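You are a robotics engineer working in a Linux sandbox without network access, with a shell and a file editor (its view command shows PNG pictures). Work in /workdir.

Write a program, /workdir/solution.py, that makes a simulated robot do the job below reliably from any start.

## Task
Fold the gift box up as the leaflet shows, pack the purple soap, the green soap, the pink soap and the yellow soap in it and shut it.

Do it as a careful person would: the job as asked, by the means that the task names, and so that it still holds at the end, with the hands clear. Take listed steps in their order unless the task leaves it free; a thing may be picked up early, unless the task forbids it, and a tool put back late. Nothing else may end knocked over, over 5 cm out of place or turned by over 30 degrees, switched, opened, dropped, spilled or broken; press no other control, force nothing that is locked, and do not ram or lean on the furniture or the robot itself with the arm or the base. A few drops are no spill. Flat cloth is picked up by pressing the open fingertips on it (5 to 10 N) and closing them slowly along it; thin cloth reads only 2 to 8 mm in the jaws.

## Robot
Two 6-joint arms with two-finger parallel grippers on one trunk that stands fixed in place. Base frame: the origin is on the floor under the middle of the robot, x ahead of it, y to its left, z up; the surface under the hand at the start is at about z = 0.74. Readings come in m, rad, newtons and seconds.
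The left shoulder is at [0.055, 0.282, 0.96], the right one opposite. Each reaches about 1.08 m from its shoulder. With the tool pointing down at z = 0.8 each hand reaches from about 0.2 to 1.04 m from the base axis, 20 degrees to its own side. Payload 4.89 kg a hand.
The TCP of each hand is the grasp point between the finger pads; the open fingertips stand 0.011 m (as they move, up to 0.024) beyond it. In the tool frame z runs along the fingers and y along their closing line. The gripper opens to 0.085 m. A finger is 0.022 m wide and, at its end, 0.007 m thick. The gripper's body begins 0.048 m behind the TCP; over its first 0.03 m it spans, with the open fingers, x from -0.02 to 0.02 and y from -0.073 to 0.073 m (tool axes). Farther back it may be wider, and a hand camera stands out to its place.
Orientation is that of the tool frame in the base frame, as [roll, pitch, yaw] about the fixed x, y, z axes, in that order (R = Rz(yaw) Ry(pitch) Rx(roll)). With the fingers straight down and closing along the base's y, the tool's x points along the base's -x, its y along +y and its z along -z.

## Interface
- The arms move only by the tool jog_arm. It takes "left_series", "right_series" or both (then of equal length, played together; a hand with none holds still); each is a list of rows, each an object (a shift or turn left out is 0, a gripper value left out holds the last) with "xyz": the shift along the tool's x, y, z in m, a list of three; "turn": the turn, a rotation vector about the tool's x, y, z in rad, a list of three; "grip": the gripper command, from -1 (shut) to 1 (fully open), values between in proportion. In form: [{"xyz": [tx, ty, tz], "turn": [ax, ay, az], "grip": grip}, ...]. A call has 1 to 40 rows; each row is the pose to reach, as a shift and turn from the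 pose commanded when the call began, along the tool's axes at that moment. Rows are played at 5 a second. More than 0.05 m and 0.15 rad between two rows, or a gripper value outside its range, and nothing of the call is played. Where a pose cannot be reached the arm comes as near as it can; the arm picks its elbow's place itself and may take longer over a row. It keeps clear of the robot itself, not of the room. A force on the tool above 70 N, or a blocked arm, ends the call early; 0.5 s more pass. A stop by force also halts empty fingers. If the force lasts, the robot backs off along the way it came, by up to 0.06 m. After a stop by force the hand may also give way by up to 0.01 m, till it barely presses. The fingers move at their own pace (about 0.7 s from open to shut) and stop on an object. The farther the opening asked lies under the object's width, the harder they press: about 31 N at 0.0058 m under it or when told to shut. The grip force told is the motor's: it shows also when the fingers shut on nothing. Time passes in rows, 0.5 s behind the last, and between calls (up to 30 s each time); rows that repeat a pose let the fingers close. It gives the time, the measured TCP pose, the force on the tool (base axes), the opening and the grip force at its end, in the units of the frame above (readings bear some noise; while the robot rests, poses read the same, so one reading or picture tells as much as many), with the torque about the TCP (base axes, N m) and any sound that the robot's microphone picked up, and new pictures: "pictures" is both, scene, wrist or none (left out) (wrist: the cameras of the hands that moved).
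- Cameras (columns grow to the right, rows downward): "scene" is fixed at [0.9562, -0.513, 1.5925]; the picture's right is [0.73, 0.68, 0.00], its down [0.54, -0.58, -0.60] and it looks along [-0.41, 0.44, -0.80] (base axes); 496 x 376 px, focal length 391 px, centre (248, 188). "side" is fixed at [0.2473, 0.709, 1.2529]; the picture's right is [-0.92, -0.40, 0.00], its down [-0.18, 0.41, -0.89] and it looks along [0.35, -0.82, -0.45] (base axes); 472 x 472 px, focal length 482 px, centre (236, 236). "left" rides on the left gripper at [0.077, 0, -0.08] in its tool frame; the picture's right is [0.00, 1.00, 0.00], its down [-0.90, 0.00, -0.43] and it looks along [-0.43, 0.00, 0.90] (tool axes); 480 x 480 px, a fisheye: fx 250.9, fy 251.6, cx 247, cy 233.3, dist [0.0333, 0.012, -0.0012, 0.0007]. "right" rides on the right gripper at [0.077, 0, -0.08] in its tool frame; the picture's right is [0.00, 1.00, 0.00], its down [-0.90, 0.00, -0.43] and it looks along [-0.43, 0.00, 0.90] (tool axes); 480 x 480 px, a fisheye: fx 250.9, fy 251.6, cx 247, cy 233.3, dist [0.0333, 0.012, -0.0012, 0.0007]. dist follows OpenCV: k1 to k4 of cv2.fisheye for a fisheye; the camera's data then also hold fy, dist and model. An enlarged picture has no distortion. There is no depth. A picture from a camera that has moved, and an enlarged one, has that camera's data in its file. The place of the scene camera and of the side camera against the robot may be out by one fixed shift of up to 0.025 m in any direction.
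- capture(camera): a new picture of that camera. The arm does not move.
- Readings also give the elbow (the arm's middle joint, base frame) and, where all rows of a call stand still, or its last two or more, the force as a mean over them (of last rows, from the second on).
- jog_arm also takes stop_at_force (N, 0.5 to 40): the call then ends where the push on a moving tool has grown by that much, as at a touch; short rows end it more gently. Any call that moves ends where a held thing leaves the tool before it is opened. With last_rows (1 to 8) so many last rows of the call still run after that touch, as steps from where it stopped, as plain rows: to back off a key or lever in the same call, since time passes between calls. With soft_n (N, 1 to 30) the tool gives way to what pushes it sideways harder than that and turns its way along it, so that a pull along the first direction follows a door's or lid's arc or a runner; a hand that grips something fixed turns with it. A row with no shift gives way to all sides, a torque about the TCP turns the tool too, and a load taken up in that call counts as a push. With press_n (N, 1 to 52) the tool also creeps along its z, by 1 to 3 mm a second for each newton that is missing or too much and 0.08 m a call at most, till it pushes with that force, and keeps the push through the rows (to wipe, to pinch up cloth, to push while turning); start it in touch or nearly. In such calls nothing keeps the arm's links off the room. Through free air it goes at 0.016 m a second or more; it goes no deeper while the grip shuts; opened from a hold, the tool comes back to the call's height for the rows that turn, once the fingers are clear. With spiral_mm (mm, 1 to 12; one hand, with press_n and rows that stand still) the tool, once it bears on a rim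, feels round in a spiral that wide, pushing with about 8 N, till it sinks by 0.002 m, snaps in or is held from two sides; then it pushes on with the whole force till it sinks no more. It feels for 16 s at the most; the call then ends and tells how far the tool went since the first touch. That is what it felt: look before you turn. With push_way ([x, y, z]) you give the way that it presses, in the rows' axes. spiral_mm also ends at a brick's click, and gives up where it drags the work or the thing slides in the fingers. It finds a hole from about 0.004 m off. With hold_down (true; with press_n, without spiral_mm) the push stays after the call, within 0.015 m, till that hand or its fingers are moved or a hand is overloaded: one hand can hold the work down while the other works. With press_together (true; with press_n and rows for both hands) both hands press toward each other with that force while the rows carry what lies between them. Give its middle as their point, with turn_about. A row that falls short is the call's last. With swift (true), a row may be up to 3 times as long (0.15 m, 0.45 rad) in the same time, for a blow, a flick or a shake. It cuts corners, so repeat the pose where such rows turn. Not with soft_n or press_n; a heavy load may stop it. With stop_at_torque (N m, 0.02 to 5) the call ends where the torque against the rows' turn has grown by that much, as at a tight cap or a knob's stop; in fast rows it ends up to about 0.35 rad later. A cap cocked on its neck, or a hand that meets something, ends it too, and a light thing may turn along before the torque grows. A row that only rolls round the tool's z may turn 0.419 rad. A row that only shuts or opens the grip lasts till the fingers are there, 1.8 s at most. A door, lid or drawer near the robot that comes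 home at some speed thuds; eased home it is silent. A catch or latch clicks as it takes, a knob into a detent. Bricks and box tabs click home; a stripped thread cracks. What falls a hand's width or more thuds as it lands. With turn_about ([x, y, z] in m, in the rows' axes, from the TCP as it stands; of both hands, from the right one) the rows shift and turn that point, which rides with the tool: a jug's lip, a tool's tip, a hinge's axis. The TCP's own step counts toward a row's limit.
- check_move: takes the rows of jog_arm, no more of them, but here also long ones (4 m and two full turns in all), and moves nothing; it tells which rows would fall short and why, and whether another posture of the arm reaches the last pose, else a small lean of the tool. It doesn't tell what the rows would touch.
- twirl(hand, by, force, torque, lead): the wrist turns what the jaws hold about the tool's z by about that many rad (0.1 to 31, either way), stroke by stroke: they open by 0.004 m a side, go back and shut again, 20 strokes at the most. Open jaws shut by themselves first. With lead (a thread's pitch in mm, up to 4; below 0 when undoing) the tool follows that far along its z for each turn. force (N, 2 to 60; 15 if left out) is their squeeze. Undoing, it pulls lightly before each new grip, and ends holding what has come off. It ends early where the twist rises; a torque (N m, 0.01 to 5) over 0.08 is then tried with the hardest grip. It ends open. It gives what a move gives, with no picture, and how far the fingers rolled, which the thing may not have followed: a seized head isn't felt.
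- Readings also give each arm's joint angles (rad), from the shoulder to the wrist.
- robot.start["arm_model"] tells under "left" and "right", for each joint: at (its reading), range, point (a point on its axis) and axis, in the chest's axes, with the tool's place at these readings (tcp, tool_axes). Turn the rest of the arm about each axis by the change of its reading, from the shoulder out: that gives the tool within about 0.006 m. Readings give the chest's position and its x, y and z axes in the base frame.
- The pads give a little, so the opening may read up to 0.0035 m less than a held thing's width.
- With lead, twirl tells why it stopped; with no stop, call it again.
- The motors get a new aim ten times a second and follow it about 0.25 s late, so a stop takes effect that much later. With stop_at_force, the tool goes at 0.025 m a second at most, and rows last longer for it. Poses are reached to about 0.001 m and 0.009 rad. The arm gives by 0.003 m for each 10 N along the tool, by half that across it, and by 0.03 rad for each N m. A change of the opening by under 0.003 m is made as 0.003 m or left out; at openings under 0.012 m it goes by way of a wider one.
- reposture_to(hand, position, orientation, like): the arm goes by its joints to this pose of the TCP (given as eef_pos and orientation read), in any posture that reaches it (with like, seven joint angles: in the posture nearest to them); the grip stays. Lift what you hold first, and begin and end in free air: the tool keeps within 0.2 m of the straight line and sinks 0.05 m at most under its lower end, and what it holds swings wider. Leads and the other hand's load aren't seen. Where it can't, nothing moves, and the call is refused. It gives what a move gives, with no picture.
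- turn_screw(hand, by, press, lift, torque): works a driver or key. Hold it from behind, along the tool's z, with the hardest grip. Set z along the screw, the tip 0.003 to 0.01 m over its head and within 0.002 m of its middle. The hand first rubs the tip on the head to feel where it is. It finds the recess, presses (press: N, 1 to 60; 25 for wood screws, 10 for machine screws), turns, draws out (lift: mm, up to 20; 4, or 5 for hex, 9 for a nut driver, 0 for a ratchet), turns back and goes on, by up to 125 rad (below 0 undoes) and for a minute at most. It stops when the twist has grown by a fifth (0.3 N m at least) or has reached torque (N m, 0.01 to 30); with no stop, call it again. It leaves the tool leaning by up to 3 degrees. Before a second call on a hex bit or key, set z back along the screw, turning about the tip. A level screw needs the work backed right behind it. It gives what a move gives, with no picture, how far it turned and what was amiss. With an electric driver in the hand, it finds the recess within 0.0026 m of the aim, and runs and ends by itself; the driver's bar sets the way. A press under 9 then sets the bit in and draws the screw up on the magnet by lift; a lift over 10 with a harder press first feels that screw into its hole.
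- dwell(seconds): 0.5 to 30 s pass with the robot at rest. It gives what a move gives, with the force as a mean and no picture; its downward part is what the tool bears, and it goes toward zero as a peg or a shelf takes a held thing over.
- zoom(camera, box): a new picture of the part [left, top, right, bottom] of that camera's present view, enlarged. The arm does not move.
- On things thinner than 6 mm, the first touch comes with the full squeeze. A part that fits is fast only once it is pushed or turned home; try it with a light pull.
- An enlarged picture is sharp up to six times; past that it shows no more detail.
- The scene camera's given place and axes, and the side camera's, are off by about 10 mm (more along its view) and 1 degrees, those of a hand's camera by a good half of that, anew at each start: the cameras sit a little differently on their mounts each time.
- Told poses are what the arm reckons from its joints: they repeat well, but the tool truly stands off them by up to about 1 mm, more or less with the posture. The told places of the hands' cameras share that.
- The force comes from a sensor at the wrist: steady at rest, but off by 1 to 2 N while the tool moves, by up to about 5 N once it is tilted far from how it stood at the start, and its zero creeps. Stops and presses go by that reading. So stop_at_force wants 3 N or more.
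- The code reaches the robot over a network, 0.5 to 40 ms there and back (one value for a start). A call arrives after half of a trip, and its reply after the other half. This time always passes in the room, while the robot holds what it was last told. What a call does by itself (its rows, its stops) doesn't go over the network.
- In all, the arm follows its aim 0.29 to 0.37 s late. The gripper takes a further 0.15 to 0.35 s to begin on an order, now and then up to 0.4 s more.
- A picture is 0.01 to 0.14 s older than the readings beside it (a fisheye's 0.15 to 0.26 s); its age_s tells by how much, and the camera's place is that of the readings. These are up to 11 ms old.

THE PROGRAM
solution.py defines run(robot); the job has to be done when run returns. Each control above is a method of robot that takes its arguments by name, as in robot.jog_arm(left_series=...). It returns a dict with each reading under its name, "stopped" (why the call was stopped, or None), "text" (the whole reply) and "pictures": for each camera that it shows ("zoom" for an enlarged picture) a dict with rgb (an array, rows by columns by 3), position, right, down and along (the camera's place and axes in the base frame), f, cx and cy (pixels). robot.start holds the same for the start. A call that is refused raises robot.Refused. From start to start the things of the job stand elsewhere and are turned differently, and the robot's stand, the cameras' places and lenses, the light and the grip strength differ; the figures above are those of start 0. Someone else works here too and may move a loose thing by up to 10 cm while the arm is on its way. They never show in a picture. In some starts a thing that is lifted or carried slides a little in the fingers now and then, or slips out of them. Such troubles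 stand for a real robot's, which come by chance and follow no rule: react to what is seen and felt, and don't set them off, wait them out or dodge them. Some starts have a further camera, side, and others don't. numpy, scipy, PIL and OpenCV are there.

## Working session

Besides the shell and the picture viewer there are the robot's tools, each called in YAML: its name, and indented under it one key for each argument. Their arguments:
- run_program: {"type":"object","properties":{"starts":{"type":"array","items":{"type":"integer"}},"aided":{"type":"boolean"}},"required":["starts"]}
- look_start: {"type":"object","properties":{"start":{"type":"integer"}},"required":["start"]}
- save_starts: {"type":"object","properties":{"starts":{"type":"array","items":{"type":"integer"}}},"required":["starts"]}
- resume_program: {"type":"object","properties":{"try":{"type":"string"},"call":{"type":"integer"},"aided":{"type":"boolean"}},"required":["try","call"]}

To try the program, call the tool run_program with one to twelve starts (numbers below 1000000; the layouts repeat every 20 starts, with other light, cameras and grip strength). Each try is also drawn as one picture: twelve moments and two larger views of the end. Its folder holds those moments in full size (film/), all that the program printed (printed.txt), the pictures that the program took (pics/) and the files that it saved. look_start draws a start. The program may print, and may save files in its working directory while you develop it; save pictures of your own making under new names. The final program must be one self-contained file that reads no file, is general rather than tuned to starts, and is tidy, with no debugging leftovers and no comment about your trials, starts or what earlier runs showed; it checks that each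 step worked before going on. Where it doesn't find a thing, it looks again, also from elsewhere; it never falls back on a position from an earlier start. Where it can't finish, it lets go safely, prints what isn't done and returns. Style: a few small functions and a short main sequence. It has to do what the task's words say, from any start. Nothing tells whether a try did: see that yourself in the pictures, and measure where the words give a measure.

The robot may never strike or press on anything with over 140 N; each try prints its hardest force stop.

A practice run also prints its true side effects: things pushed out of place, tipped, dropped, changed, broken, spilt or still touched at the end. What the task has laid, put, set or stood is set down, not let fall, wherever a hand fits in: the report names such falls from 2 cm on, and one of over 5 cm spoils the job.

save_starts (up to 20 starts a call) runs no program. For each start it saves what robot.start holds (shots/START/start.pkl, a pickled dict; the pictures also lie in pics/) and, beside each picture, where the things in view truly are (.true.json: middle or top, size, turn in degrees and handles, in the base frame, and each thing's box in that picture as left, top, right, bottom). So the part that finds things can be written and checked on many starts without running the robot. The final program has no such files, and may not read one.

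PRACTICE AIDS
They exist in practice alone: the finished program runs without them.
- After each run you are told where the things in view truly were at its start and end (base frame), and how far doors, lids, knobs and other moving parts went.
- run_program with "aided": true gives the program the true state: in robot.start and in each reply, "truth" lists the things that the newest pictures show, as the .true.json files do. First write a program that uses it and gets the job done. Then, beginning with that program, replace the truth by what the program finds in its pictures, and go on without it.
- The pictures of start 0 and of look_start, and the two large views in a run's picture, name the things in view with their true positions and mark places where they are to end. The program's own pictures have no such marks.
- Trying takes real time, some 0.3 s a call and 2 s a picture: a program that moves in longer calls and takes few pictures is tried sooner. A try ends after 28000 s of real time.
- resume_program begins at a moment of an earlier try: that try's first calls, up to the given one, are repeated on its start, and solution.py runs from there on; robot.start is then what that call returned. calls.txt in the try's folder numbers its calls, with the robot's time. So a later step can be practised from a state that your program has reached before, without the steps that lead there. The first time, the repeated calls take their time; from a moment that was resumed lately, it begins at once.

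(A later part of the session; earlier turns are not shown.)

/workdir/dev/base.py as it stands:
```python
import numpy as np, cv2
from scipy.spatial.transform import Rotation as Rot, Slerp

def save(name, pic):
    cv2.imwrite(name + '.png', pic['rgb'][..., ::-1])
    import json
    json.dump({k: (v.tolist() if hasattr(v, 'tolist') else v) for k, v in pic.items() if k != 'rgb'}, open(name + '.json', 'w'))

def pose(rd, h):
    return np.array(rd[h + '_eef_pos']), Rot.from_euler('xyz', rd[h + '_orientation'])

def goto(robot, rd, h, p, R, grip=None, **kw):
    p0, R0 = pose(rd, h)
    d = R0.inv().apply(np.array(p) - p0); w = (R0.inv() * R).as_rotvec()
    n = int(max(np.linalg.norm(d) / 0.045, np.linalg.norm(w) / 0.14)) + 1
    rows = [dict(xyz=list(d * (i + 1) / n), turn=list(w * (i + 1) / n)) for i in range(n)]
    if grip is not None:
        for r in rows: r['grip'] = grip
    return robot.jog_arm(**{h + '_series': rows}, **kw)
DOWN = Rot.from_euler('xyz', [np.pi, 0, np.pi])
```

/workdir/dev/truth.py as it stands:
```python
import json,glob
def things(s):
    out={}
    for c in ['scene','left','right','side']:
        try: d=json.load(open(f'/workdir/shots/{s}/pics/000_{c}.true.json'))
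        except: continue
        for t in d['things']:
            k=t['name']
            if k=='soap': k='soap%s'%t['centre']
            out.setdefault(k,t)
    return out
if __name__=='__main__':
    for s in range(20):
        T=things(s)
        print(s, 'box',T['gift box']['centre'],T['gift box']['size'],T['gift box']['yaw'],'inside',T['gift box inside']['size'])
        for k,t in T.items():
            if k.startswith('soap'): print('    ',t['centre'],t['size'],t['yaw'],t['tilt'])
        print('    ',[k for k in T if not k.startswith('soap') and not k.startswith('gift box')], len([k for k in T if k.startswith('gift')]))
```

run_program:
  starts: [19]
  aided: true

```text
start 19: the program ran to its end; ended at 5 s after 12 calls; force stops 0; side effects: none; picture: runs/002_start19/film.png
truly, at the start (base frame, m): gift box middle [0.615, 0.002, 0.741], turned -150.0 degrees; soap middle [0.709, 0.503, 0.75], turned 69.0 degrees; gift box inside top [0.615, 0.001, 0.742], turned -150.0 degrees; soap middle [0.607, 0.427, 0.75], turned 17.0 degrees; soap middle [0.598, -0.282, 0.751], turned 38.0 degrees; soap middle [0.703, -0.265, 0.752], turned -70.0 degrees; gift box right back ear middle [0.57, -0.144, 0.741], turned to 0.0 degrees (shut 90.0, open 0.0); gift box right lid wing middle [0.63, -0.232, 0.741], turned to -0.0 degrees (shut 90.0, open 0.0); gift box right side middle [0.517, -0.053, 0.741], turned to 0.0 degrees (shut 90.0, open 0.0); gift box back wall middle [0.667, -0.09, 0.741], turned to -0.0 degrees (shut 90.0, open 0.0); gift box lid middle [0.717, -0.178, 0.741], turned to -0.0 degrees (shut 90.0, open 0.0); gift box left front ear middle [0.659, 0.15, 0.741], turned to -0.0 degrees (shut 90.0, open 0.0); gift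 box right front ear middle [0.465, 0.04, 0.741], turned to 0.0 degrees (shut 90.0, open 0.0); gift box lid flap middle [0.766, -0.263, 0.741], turned to 0.0 degrees (shut 90.0, open 0.0); gift box inner wall middle [0.535, 0.143, 0.741], turned to -0.0 degrees (shut 90.0, open 0.0); gift box wall top middle [0.549, 0.119, 0.741], turned to -0.0 degrees (shut 90.0, open 0.0)
truly, at the end (base frame, m): gift box middle [0.615, 0.002, 0.741], turned -150.0 degrees; soap middle [0.709, 0.503, 0.75], turned 69.0 degrees; gift box inside top [0.615, 0.001, 0.742], turned -150.0 degrees; soap middle [0.607, 0.427, 0.75], turned 17.0 degrees; soap middle [0.598, -0.282, 0.751], turned 38.0 degrees; soap middle [0.703, -0.265, 0.752], turned -70.0 degrees; gift box left side middle [0.712, 0.058, 0.741], turned to -0.0 degrees (shut 90.0, open 0.0); gift box back wall middle [0.667, -0.09, 0.741], turned to -0.0 degrees (shut 90.0, open 0.0); gift box left back ear middle [0.764, -0.034, 0.741], turned to 0.0 degrees (shut 90.0, open 0.0); gift box front wall middle [0.563, 0.094, 0.741], turned to -0.0 degrees (shut 90.0, open 0.0); leaflet middle [0.911, -0.007, 0.873], turned -75.0 degrees; gift box left front ear middle [0.659, 0.15, 0.741], turned to -0.0 degrees (shut 90.0, open 0.0); gift box right side middle [0.517, -0.053, 0.741], turned to 0.0 degrees (shut 90.0, open 0.0); gift box wall top middle [0.549, 0.119, 0.741], turned to -0.0 degrees (shut 90.0, open 0.0); gift box right back ear middle [0.57, -0.144, 0.741], turned to 0.0 degrees (shut 90.0, open 0.0); gift box lid middle [0.717, -0.178, 0.741], turned to -0.0 degrees (shut 90.0, open 0.0)
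truly, parts that move: gift box right back ear turns from 90 (shut) to 0 (open) degrees: 0 at the start, 0 to 0 on the way, 0 at the end; gift box right lid wing turns from 90 (shut) to 0 (open) degrees: -0 at the start, -0 to -0 on the way, -0 at the end; gift box right side turns from 90 (shut) to 0 (open) degrees: 0 at the start, 0 to 0 on the way, 0 at the end; gift box back wall turns from 90 (shut) to 0 (open) degrees: -0 at the start, -0 to -0 on the way, -0 at the end; gift box lid turns from 90 (shut) to 0 (open) degrees: -0 at the start, -0 to -0 on the way, -0 at the end; gift box left front ear turns from 90 (shut) to 0 (open) degrees: -0 at the start, -0 to -0 on the way, -0 at the end; gift box right front ear turns from 90 (shut) to 0 (open) degrees: 0 at the start, 0 to 0 on the way, 0 at the end; gift box lid flap turns from 90 (shut) to 0 (open) degrees: 0 at the start, 0 to 0 on the way, 0 at the end
['Refused', '__class__', '__copy__', '__deepcopy__', '__delattr__', '__dict__', '__dir__', '__doc__', '__eq__', '__firstlineno__', '__format__', '__ge__', '__getattr__', '__getattribute__', '__getstate__', '__gt__', '__hash__', '__init__', '__init_subclass__', '__le__', '__lt__', '__module__', '__ne__', '__new__', '__reduce__', '__reduce_ex__', '__repr__', '__setattr__', '__sizeof__', '__static_attributes__', '__str__', '__subclasshook__', '__weakref__', '_answer', '_n', 'start']
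t: 5.1
left_eef_pos: [0.6601, 0.0005, 1.0199]
left_orientation: [-3.14, 0.351, -3.14]
left_contact_force: [-0.8, 0.0, 0.2]
left_wrist_torque: [0.03, -0.11, 0.01]
left_finger_gap: 0.0851
left_grasp_force: 0.1
left_joint angles: [0.478, 0.452, 0.0, 1.447, 2.215, 1.728, 0.454]
left_elbow: [0.2208, 0.3278, 1.3419]
right_eef_pos: [0.5499, -0.4498, 1.0493]
right_orientation: [-3.141, 0.0, 3.142]
right_contact_force: [-0.5, 0.2, -0.8]
right_wrist_torque: [-0.03, -0.09, -0.01]
right_finger_gap: 0.0851
right_grasp_force: 0.0
right_joint angles: [-0.337, -0.019, 0.0, 1.831, 1.812, 1.571, -0.337]
right_elbow: [0.0539, -0.4111, 1.385]
left joints allow a turn about the tool's z of: [3.491, -2.618]
chest position: [-0.0, -0.0001, 0.96]
chest axes: [[1.0, 0.0, 0.0], [0.0, 1.0, 0.0], [0.0, 0.0, 1.0]]
1.51 times; it has an f, cx and cy of its own
3.66 times; it has an f, cx and cy of its own
3.63 times; it has an f, cx and cy of its own
3.05 times; it has an f, cx and cy of its own
3.02 times; it has an f, cx and cy of its own
```

```bash
cd /workdir && ls -R runs/002_start19 | head -60; cat runs/002_start19/calls.txt
```

```text
runs/002_start19:
calls.txt
film
film.png
leaf.json
leaf.png
pics
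printed.txt
s0.json
s0.png
s1.json
s1.png
s2.json
s2.png
s3.json
s3.png
s4.json
s4.png
solution.py
z0.json
z0.png
z1.json
z1.png
z2.json
z2.png
z3.json
z3.png
z4.json
z4.png

runs/002_start19/film:
00_0s.png
01_0s.png
02_0s.png
03_5s.png
04_5s.png
05_5s.png
06_5s.png
07_5s.png
08_5s.png
09_5s.png
10_5s.png
11_5s.png

runs/002_start19/pics:
000_left.json
000_left.png
000_right.json
000_right.png
000_scene.json
000_scene.png
000_side.json
000_side.png
002_left.json
002_left.png
002_scene.json
002_scene.png
003_zoom.json
003_zoom.png
004_zoom.json
1 1.9 s jog_arm
2 5.1 s jog_arm
3 5.1 s zoom
4 5.2 s zoom
5 5.2 s zoom
6 5.2 s zoom
7 5.3 s zoom
8 5.3 s zoom
9 5.4 s zoom
10 5.4 s zoom
11 5.4 s zoom
12 5.5 s zoom
```

View /workdir/runs/002_start19/leaf.png

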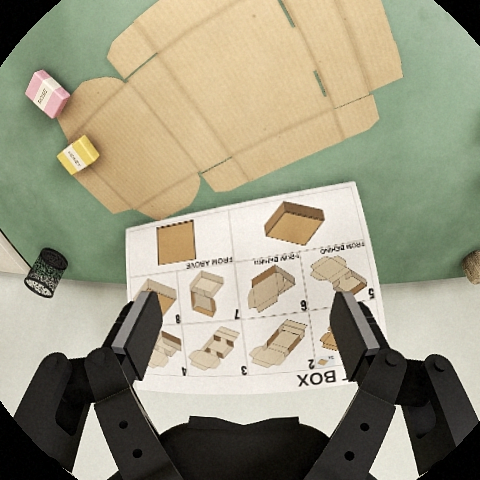

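View /workdir/runs/002_start19/z0.png

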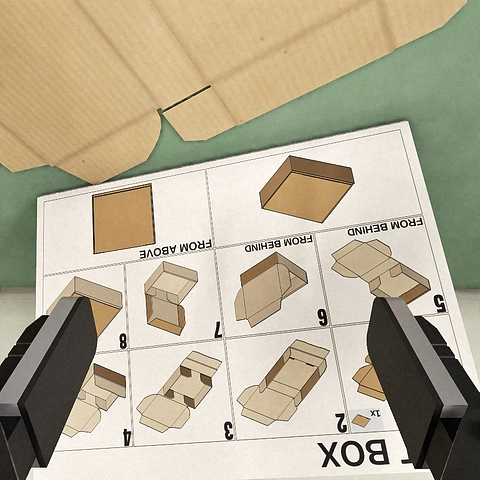

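View /workdir/runs/002_start19/s0.png

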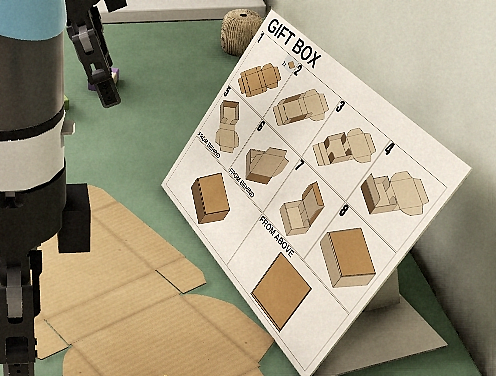

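```bash
cd /workdir && cat >> dev/base.py <<'E'

def project(pic, P):
    P = np.atleast_2d(P) - np.array(pic['position'])
    x, y, z = P @ np.array(pic['right']), P @ np.array(pic['down']), P @ np.array(pic['along'])
    if pic.get('model') == 'fisheye':
        r = np.hypot(x, y) + 1e-12
        th = np.arctan2(r, z); k = pic['dist']
        td = th * (1 + k[0] * th**2 + k[1] * th**4 + k[2] * th**6 + k[3] * th**8)
        return np.stack([pic['cx'] + pic['f'] * td * x / r, pic['cy'] + pic['fy'] * td * y / r], -1)
    return np.stack([pic['cx'] + pic['f'] * x / z, pic['cy'] + pic['f'] * y / z], -1)
E
cat dev/base.py > solution.py; cat >> solution.py <<'E'
def run(robot):
    rd = robot.start
    rd = goto(robot, rd, 'right', [0.55, -0.45, 1.05], DOWN)
    R = Rot.from_euler('z', 15, degrees=True) * Rot.from_euler('y', -60, degrees=True) * DOWN
    rd = goto(robot, rd, 'left', [0.70, -0.06, 1.06], R, pictures='both')
    print(rd['text'])
    pic = rd['pictures']['left']
    save('leaf', pic)
    c = np.array([0.911, -0.007, 0.873])
    u = project(pic, c)[0]
    print(u)
    k = 0
    for dy in (-60, 0, 60):
        for dx in (-90, -30, 30, 90):
            b = [int(u[0] + dx - 42), int(u[1] + dy - 42), int(u[0] + dx + 42), int(u[1] + dy + 42)]
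            z = robot.zoom(camera='left', box=b)
            save('z%d' % k, z['pictures']['zoom']); k += 1
    R = Rot.from_euler('z', 0, degrees=True) * Rot.from_euler('y', 25, degrees=True) * DOWN
    rd = goto(robot, rd, 'left', [0.62, -0.05, 1.0], R, pictures='both')
    pic = rd['pictures']['left']
    save('top', pic)
    T = {}
    for t in rd['truth']: print(t)
    k = 0
    for P in [[0.535, 0.143], [0.465, 0.04], [0.659, 0.15], [0.57, -0.144], [0.764, -0.034], [0.63, -0.232], [0.8, -0.14], [0.766, -0.263], [0.58,0.06], [0.68,-0.1]]:
        u = project(pic, P + [0.741])[0]
        b = [int(u[0] - 50), int(u[1] - 50), int(u[0] + 50), int(u[1] + 50)]
        z = robot.zoom(camera='left', box=b)
        save('b%d' % k, z['pictures']['zoom']); k += 1
E
```

```text
(no output)
```

run_program:
  starts: [19]
  aided: true

```text
start 19: the program ran to its end; ended at 10 s after 25 calls; force stops 0; side effects: none; picture: runs/003_start19/film.png
truly, at the start (base frame, m): gift box middle [0.615, 0.002, 0.741], turned -150.0 degrees; soap middle [0.709, 0.503, 0.75], turned 69.0 degrees; gift box inside top [0.615, 0.001, 0.742], turned -150.0 degrees; soap middle [0.607, 0.427, 0.75], turned 17.0 degrees; soap middle [0.598, -0.282, 0.751], turned 38.0 degrees; soap middle [0.703, -0.265, 0.752], turned -70.0 degrees; gift box right back ear middle [0.57, -0.144, 0.741], turned to 0.0 degrees (shut 90.0, open 0.0); gift box right lid wing middle [0.63, -0.232, 0.741], turned to -0.0 degrees (shut 90.0, open 0.0); gift box right side middle [0.517, -0.053, 0.741], turned to 0.0 degrees (shut 90.0, open 0.0); gift box back wall middle [0.667, -0.09, 0.741], turned to -0.0 degrees (shut 90.0, open 0.0); gift box lid middle [0.717, -0.178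, 0.741], turned to -0.0 degrees (shut 90.0, open 0.0); gift box left front ear middle [0.659, 0.15, 0.741], turned to -0.0 degrees (shut 90.0, open 0.0); gift box right front ear middle [0.465, 0.04, 0.741], turned to 0.0 degrees (shut 90.0, open 0.0); gift box lid flap middle [0.766, -0.263, 0.741], turned to 0.0 degrees (shut 90.0, open 0.0); gift box inner wall middle [0.535, 0.143, 0.741], turned to -0.0 degrees (shut 90.0, open 0.0); gift box wall top middle [0.549, 0.119, 0.741], turned to -0.0 degrees (shut 90.0, open 0.0)
truly, at the end (base frame, m): gift box middle [0.615, 0.002, 0.741], turned -150.0 degrees; soap middle [0.709, 0.503, 0.75], turned 69.0 degrees; gift box inside top [0.615, 0.001, 0.742], turned -150.0 degrees; soap middle [0.607, 0.427, 0.75], turned 17.0 degrees; soap middle [0.598, -0.282, 0.751], turned 38.0 degrees; soap middle [0.703, -0.265, 0.752], turned -70.0 degrees; gift box back wall middle [0.667, -0.09, 0.741], turned to -0.0 degrees (shut 90.0, open 0.0); gift box right side middle [0.517, -0.053, 0.741], turned to 0.0 degrees (shut 90.0, open 0.0); gift box right back ear middle [0.57, -0.144, 0.741], turned to 0.0 degrees (shut 90.0, open 0.0); gift box left side middle [0.712, 0.058, 0.741], turned to -0.0 degrees (shut 90.0, open 0.0); gift box left back ear middle [0.764, -0.034, 0.741], turned to 0.0 degrees (shut 90.0, open 0.0); gift box front wall middle [0.563, 0.094, 0.741], turned to -0.0 degrees (shut 90.0, open 0.0); gift box lid middle [0.717, -0.178, 0.741], turned to -0.0 degrees (shut 90.0, open 0.0); gift box right front ear middle [0.465, 0.04, 0.741], turned to 0.0 degrees (shut 90.0, open 0.0); gift box right lid wing middle [0.63, -0.232, 0.741], turned to -0.0 degrees (shut 90.0, open 0.0); gift box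 wall top middle [0.549, 0.119, 0.741], turned to -0.0 degrees (shut 90.0, open 0.0)
truly, parts that move: gift box right back ear turns from 90 (shut) to 0 (open) degrees: 0 at the start, 0 to 0 on the way, 0 at the end; gift box right lid wing turns from 90 (shut) to 0 (open) degrees: -0 at the start, -0 to -0 on the way, -0 at the end; gift box right side turns from 90 (shut) to 0 (open) degrees: 0 at the start, 0 to 0 on the way, 0 at the end; gift box back wall turns from 90 (shut) to 0 (open) degrees: -0 at the start, -0 to -0 on the way, -0 at the end; gift box lid turns from 90 (shut) to 0 (open) degrees: -0 at the start, -0 to -0 on the way, -0 at the end; gift box left front ear turns from 90 (shut) to 0 (open) degrees: -0 at the start, -0 to -0 on the way, -0 at the end; gift box right front ear turns from 90 (shut) to 0 (open) degrees: 0 at the start, 0 to 0 on the way, 0 at the end; gift box lid flap turns from 90 (shut) to 0 (open) degrees: 0 at the start, 0 to 0 on the way, 0 at the end
0, 'foot_top_z': [0.74, 0.76]}
{'name': 'gift box inside', 'top': [0.615, 0.001, 0.742], 'size': [0.146, 0.126], 'yaw': -150.0}
{'name': 'soap', 'centre': [0.607, 0.427, 0.75], 'size': [0.062, 0.042, 0.02], 'yaw': 17.0, 'tilt': 0, 'foot_top_z': [0.74, 0.76]}
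{'name': 'soap', 'centre': [0.598, -0.282, 0.751], 'size': [0.062, 0.042, 0.02], 'yaw': 38.0, 'tilt': 2, 'foot_top_z': [0.74, 0.762]}
{'name': 'soap', 'centre': [0.703, -0.265, 0.752], 'size': [0.062, 0.042, 0.02], 'yaw': -70.0, 'tilt': 0, 'foot_top_z': [0.742, 0.762]}
{'name': 'gift box back wall', 'centre': [0.667, -0.09, 0.741], 'moves': 'turns', 'axis': [-0.87, -0.49, 0.0], 'pivot': [0.654, -0.067, 0.741], 'now': -0.0, 'shut_open': [90.0, 0.0]}
{'name': 'gift box right side', 'centre': [0.517, -0.053, 0.741], 'moves': 'turns', 'axis': [-0.49, 0.87, 0.0], 'pivot': [0.54, -0.04, 0.741], 'now': 0.0, 'shut_open': [90.0, 0.0]}
{'name': 'gift box right back ear', 'centre': [0.57, -0.144, 0.741], 'handles': [[0.584, -0.161, 0.741]], 'moves': 'turns', 'axis': [-0.87, -0.49, 0.0], 'pivot': [0.555, -0.12, 0.741], 'now': 0.0, 'shut_open': [90.0, 0.0]}
{'name': 'gift box left side', 'centre': [0.712, 0.058, 0.741], 'moves': 'turns', 'axis': [0.49, -0.87, 0.0], 'pivot': [0.69, 0.045, 0.741], 'now': -0.0, 'shut_open': [90.0, 0.0]}
{'name': 'gift box left back ear', 'centre': [0.764, -0.034, 0.741], 'handles': [[0.765, -0.057, 0.741]], 'moves': 'turns', 'axis': [-0.87, -0.49, 0.0], 'pivot': [0.751, -0.009, 0.741], 'now': 0.0, 'shut_open': [90.0, 0.0]}
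{'name': 'gift box front wall', 'centre': [0.563, 0.094, 0.741], 'moves': 'turns', 'axis': [0.87, 0.49, 0.0], 'pivot': [0.576, 0.072, 0.741], 'now': -0.0, 'shut_open': [90.0, 0.0]}
{'name': 'gift box lid', 'centre': [0.717, -0.178, 0.741], 'moves': 'turns', 'axis': [-0.87, -0.49, 0.0], 'pivot': [0.68, -0.112, 0.741], 'now': -0.0, 'shut_open': [90.0, 0.0]}
{'name': 'gift box right front ear', 'centre': [0.465, 0.04, 0.741], 'handles': [[0.458, 0.062, 0.741]], 'moves': 'turns', 'axis': [0.87, 0.49, 0.0], 'pivot': [0.479, 0.014, 0.741], 'now': 0.0, 'shut_open': [90.0, 0.0]}
{'name': 'gift box right lid wing', 'centre': [0.63, -0.232, 0.741], 'handles': [[0.622, -0.251, 0.741]], 'moves': 'turns', 'axis': [-0.49, 0.87, 0.0], 'pivot': [0.646, -0.219, 0.741], 'now': -0.0, 'shut_open': [90.0, 0.0]}
{'name': 'gift box wall top', 'centre': [0.549, 0.119, 0.741], 'moves': 'turns', 'axis': [0.87, 0.49, 0.0], 'pivot': [0.55, 0.117, 0.741], 'now': -0.0, 'shut_open': [90.0, 0.0]}
```

```bash
cd /workdir && cat > dev/view.py <<'E'
import sys, json, numpy as np, cv2
sys.path.insert(0,'/workdir/dev')
from base import project
def load(n):
    p=json.load(open(n+'.json')); p['rgb']=cv2.imread(n+'.png')[...,::-1]
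    for k in ('position','right','down','along'): p[k]=np.array(p[k])
    return p
def tile(files,cols,out,size=None):
    ims=[cv2.imread(f) for f in files]
    if size: ims=[cv2.resize(i,size,interpolation=cv2.INTER_AREA) for i in ims]
    h=max(i.shape[0] for i in ims); w=max(i.shape[1] for i in ims)
    rows=(len(ims)+cols-1)//cols
    M=np.zeros((rows*h,cols*w,3),np.uint8)
    for k,i in enumerate(ims):
        M[k//cols*h:k//cols*h+i.shape[0],k%cols*w:k%cols*w+i.shape[1]]=i
        cv2.putText(M,files[k].split('/')[-1][:-4],(k%cols*w+4,k//cols*h+16),0,0.5,(0,0,255),2)
    cv2.imwrite(out,M)
if __name__=='__main__':
    tile(sys.argv[3:],int(sys.argv[1]),sys.argv[2])
E
python3 - <<'E'
import sys; sys.path.insert(0,'dev')
from view import *
d='runs/003_start19/'
L=load(d+'leaf')
W=1500;H=1200
u,v=np.meshgrid(np.linspace(0.62,-0.62,W),np.linspace(0.5,-0.5,H))
c=np.array([0.911, -0.007, 0.873])
al=c-L['position']; al/=np.linalg.norm(al); r=L['right']-al*(al@L['right']); r/=np.linalg.norm(r); dn=np.cross(al,r)
P=L['position']+al+u[...,None]*r+v[...,None]*dn
def samp(p):
    q=project(p,P.reshape(-1,3)).reshape(H,W,2).astype(np.float32)
    im=cv2.remap(p['rgb'],q[...,0],q[...,1],cv2.INTER_CUBIC)
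    m=(q[...,0]>1)&(q[...,1]>1)&(q[...,0]<p['rgb'].shape[1]-2)&(q[...,1]<p['rgb'].shape[0]-2)
    return im,m
O,_=samp(L)
for k in range(12):
    im,m=samp(load(d+'z%d'%k)); O[m]=im[m]
cv2.imwrite('dev/leaf.png',O[...,::-1])
tile([d+'b%d.png'%k for k in range(10)]+[d+'top.png'],4,'dev/blank.png')
E
grep -n "leaflet" runs/00*/printed.txt | head; grep -h leaflet -r shots/*/pics/*.true.json | head -c 300
```

```text
(no output)
```

View /workdir/dev/leaf.png

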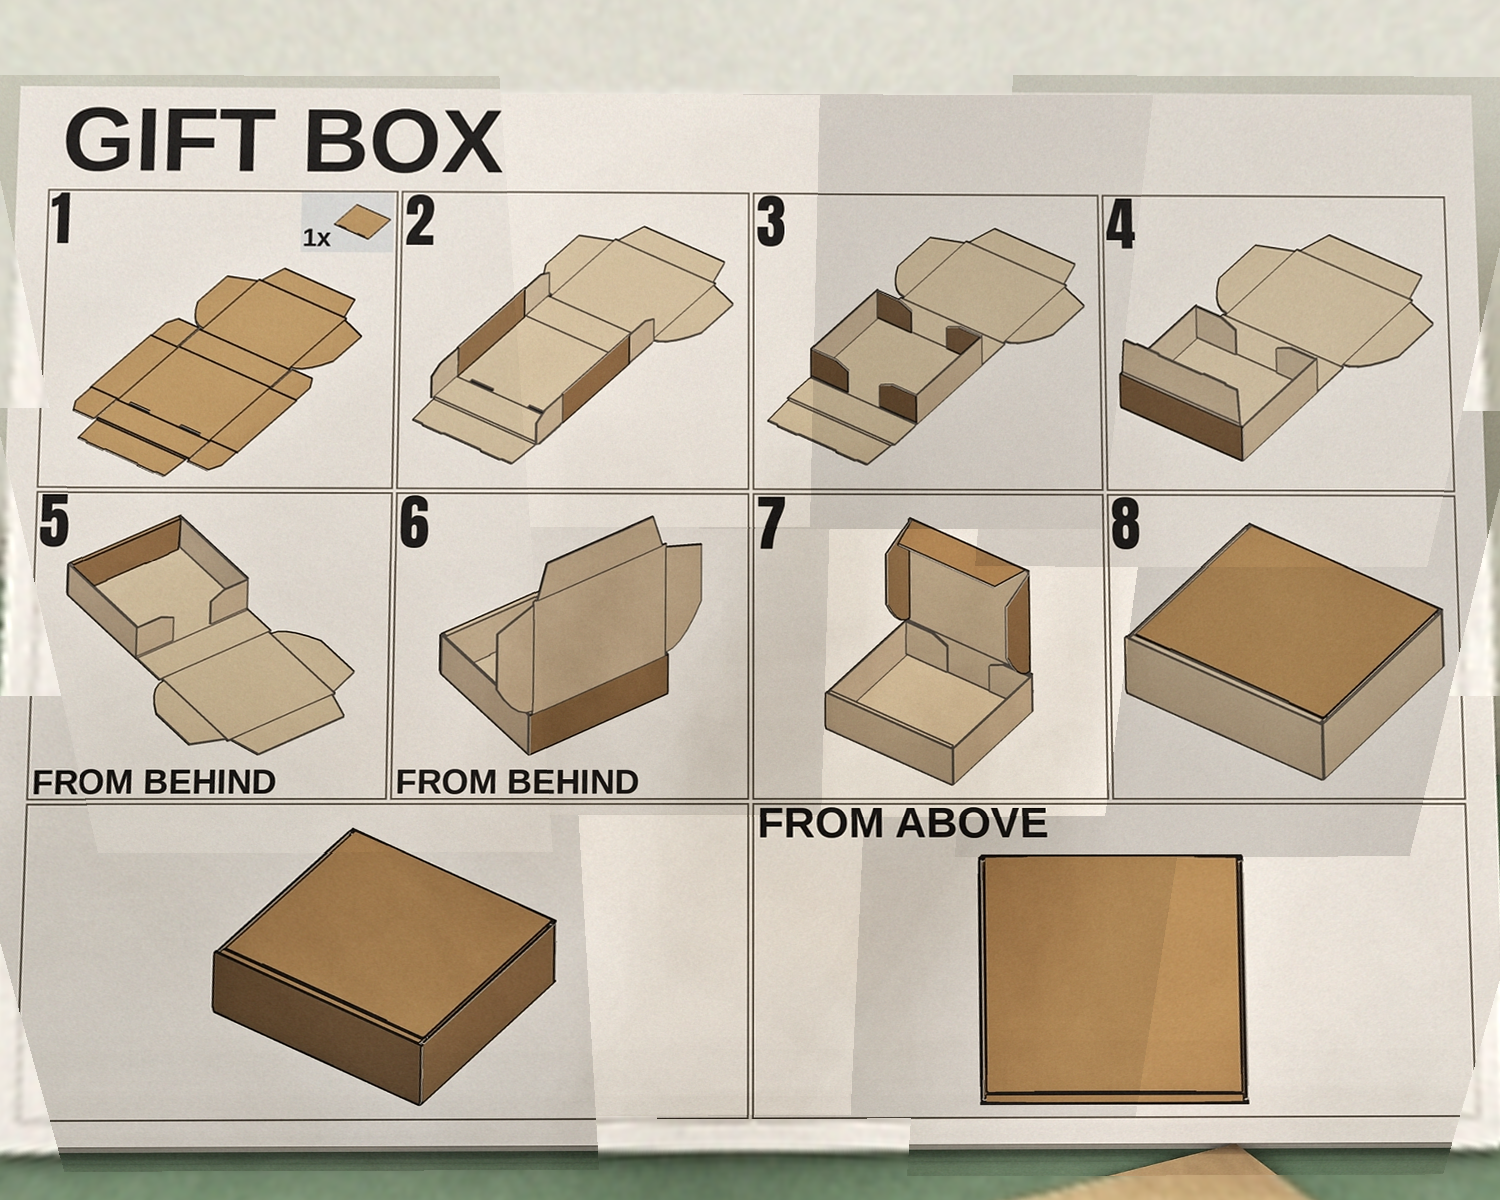

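View /workdir/dev/blank.png

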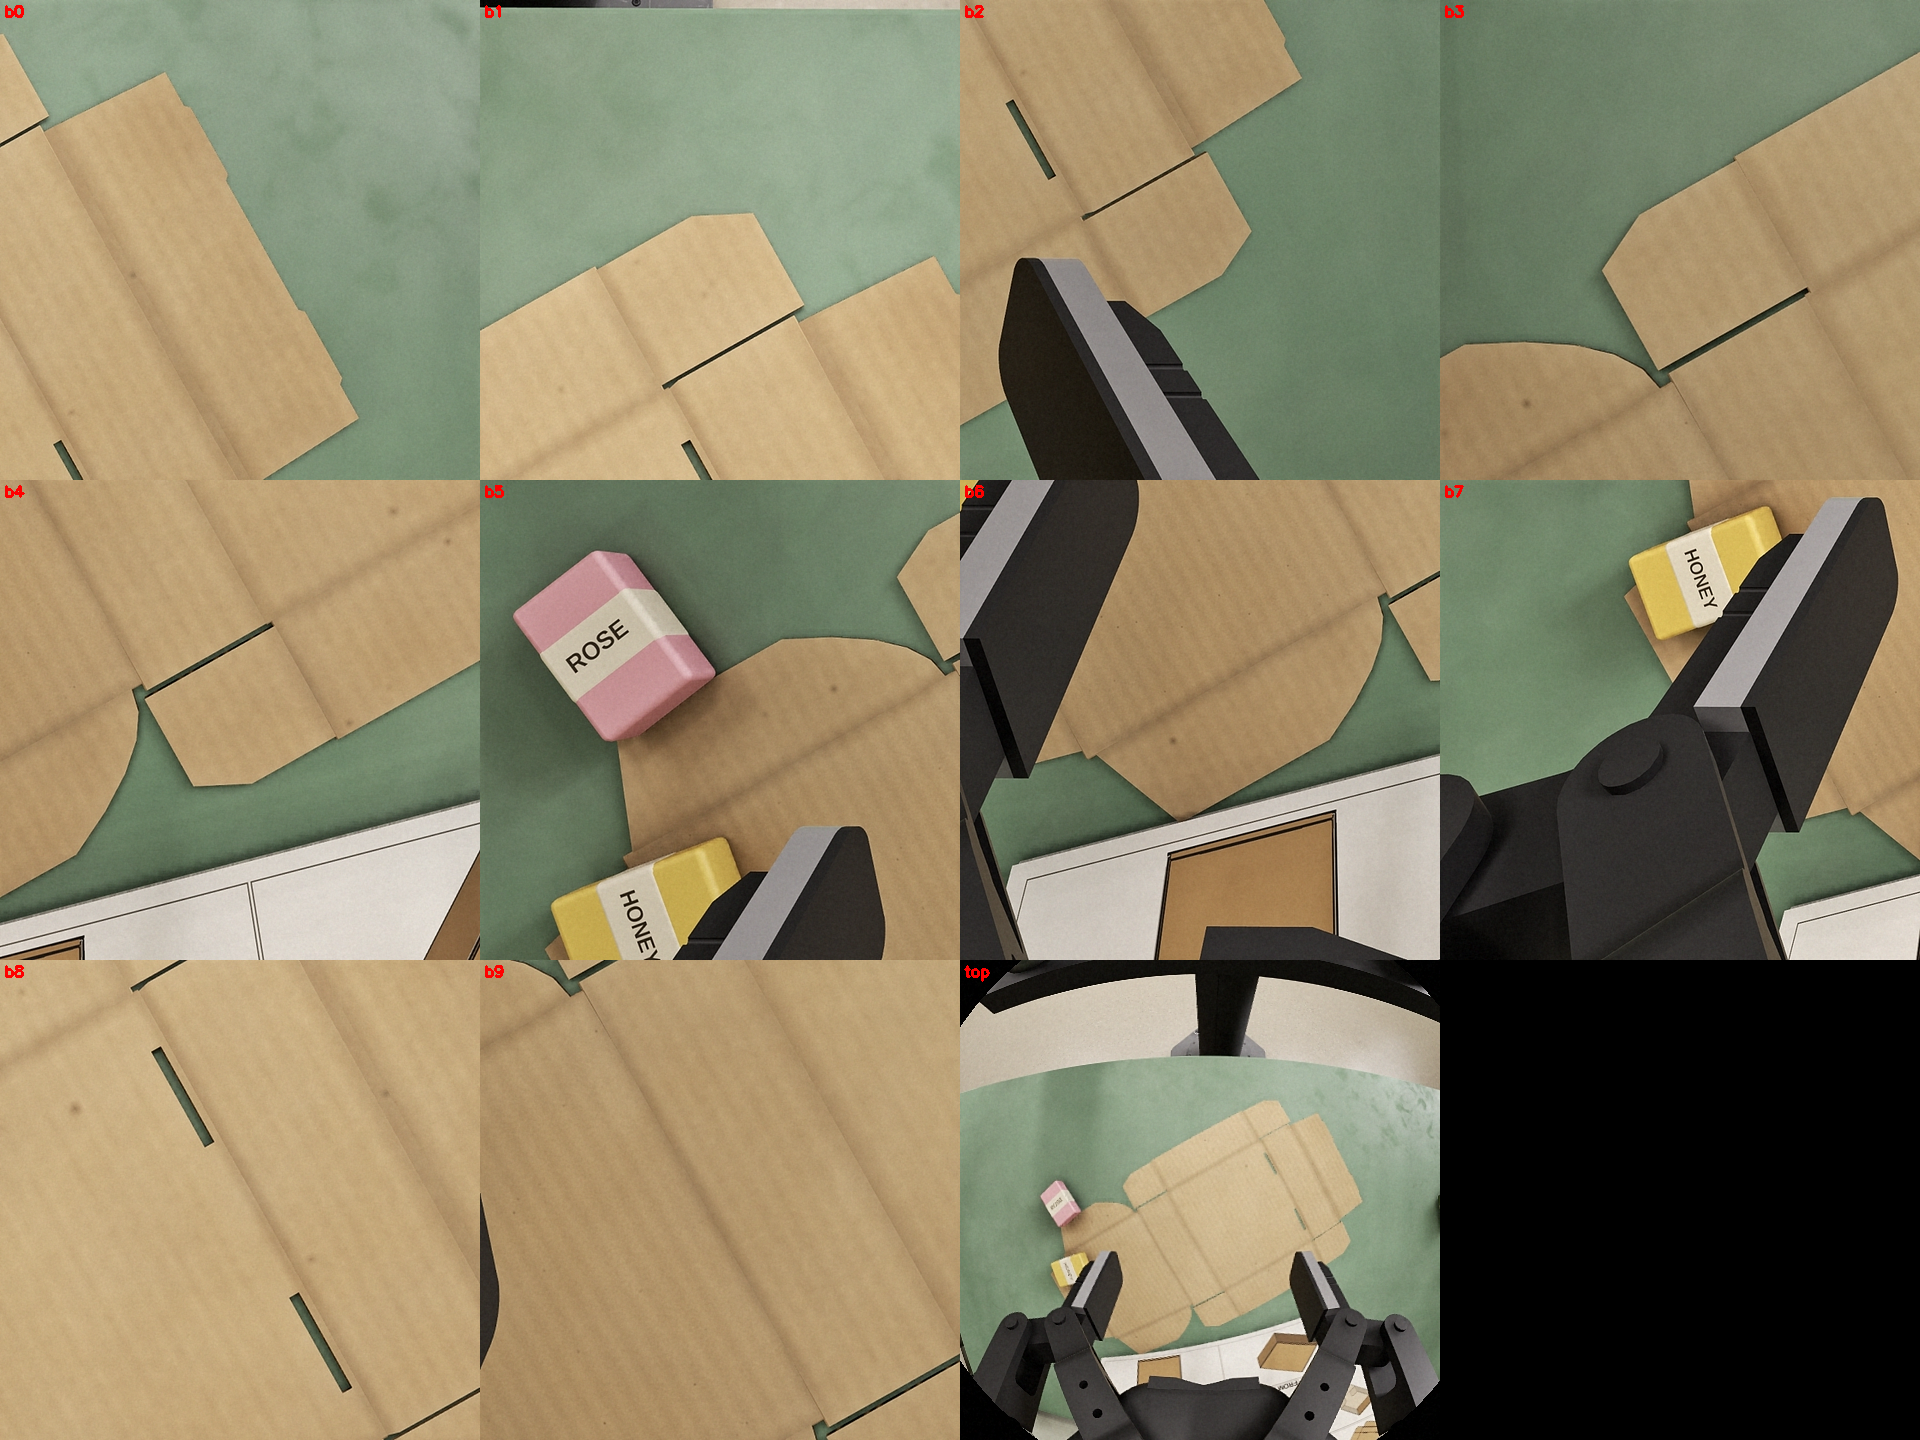

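```bash
cd /workdir && cat > dev/geom.py <<'E'
import sys; sys.path.insert(0,'/workdir/dev')
from truth import things
import numpy as np
acc={}
for s in range(20):
    T=things(s); b=T['gift box']
    # refine yaw from lid flap & inner wall centres
    a=np.array(T['gift box lid flap']['pivot'][:2]) if 'gift box lid flap' in T else None
    c=np.array(b['centre'][:2])
    far=[np.array(T[k]['centre'][:2]) for k in ('gift box lid flap','gift box lid') if k in T]
    d=(far[0]-c); 
    yaw=np.arctan2(d[1],d[0])-np.pi/2
    R=np.array([[np.cos(yaw),np.sin(yaw)],[-np.sin(yaw),np.cos(yaw)]])
    for k,t in T.items():
        if k.startswith('gift'):
            for f in ('centre','pivot','top'):
                if f in t: acc.setdefault((k,f),[]).append(R@(np.array(t[f][:2])-c))
            if 'handles' in t: acc.setdefault((k,'h'),[]).append(R@(np.array(t['handles'][0][:2])-c))
for k in sorted(acc): print(k,np.round(np.mean(acc[k],0)*1000,1),len(acc[k]))
E
python3 dev/geom.py
python3 - <<'E'
import sys; sys.path.insert(0,'/workdir/dev')
from view import *
d='runs/003_start19/'
c=np.array([0.615,0.002]); yaw=np.radians(-150.4)
S=3.0
xs=np.arange(-160,160,1/S); ys=np.arange(-210,350,1/S)
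Y,X=np.meshgrid(ys,xs)
P=np.stack([c[0]+(X*np.cos(yaw)-Y*np.sin(yaw))/1000,c[1]+(X*np.sin(yaw)+Y*np.cos(yaw))/1000,0*X+0.742],-1)
def samp(p):
    q=project(p,P.reshape(-1,3)).reshape(*X.shape,2).astype(np.float32)
    im=cv2.remap(p['rgb'],q[...,0],q[...,1],cv2.INTER_CUBIC)
    m=(q[...,0]>1)&(q[...,1]>1)&(q[...,0]<p['rgb'].shape[1]-2)&(q[...,1]<p['rgb'].shape[0]-2)
    return im,m
O,_=samp(load(d+'top'))
for k in range(10):
    im,m=samp(load(d+'b%d'%k)); O[m]=im[m]
O=np.ascontiguousarray(O[...,::-1])
for y in range(-200,350,20):
    cv2.line(O,(int((y+210)*S),0),(int((y+210)*S),12),(0,0,255)); cv2.putText(O,str(y),(int((y+210)*S)-12,26),0,0.4,(0,0,255))
for x in range(-140,160,20):
    cv2.line(O,(0,int((x+160)*S)),(12,int((x+160)*S)),(0,0,255)); cv2.putText(O,str(x),(14,int((x+160)*S)+4),0,0.4,(0,0,255))
cv2.imwrite('dev/ortho.png',O)
E
```

```text
Traceback (most recent call last):
  File "/workdir/dev/geom.py", line 11, in <module>
    d=(far[0]-c);
       ~~~^^^
IndexError: list index out of range
```

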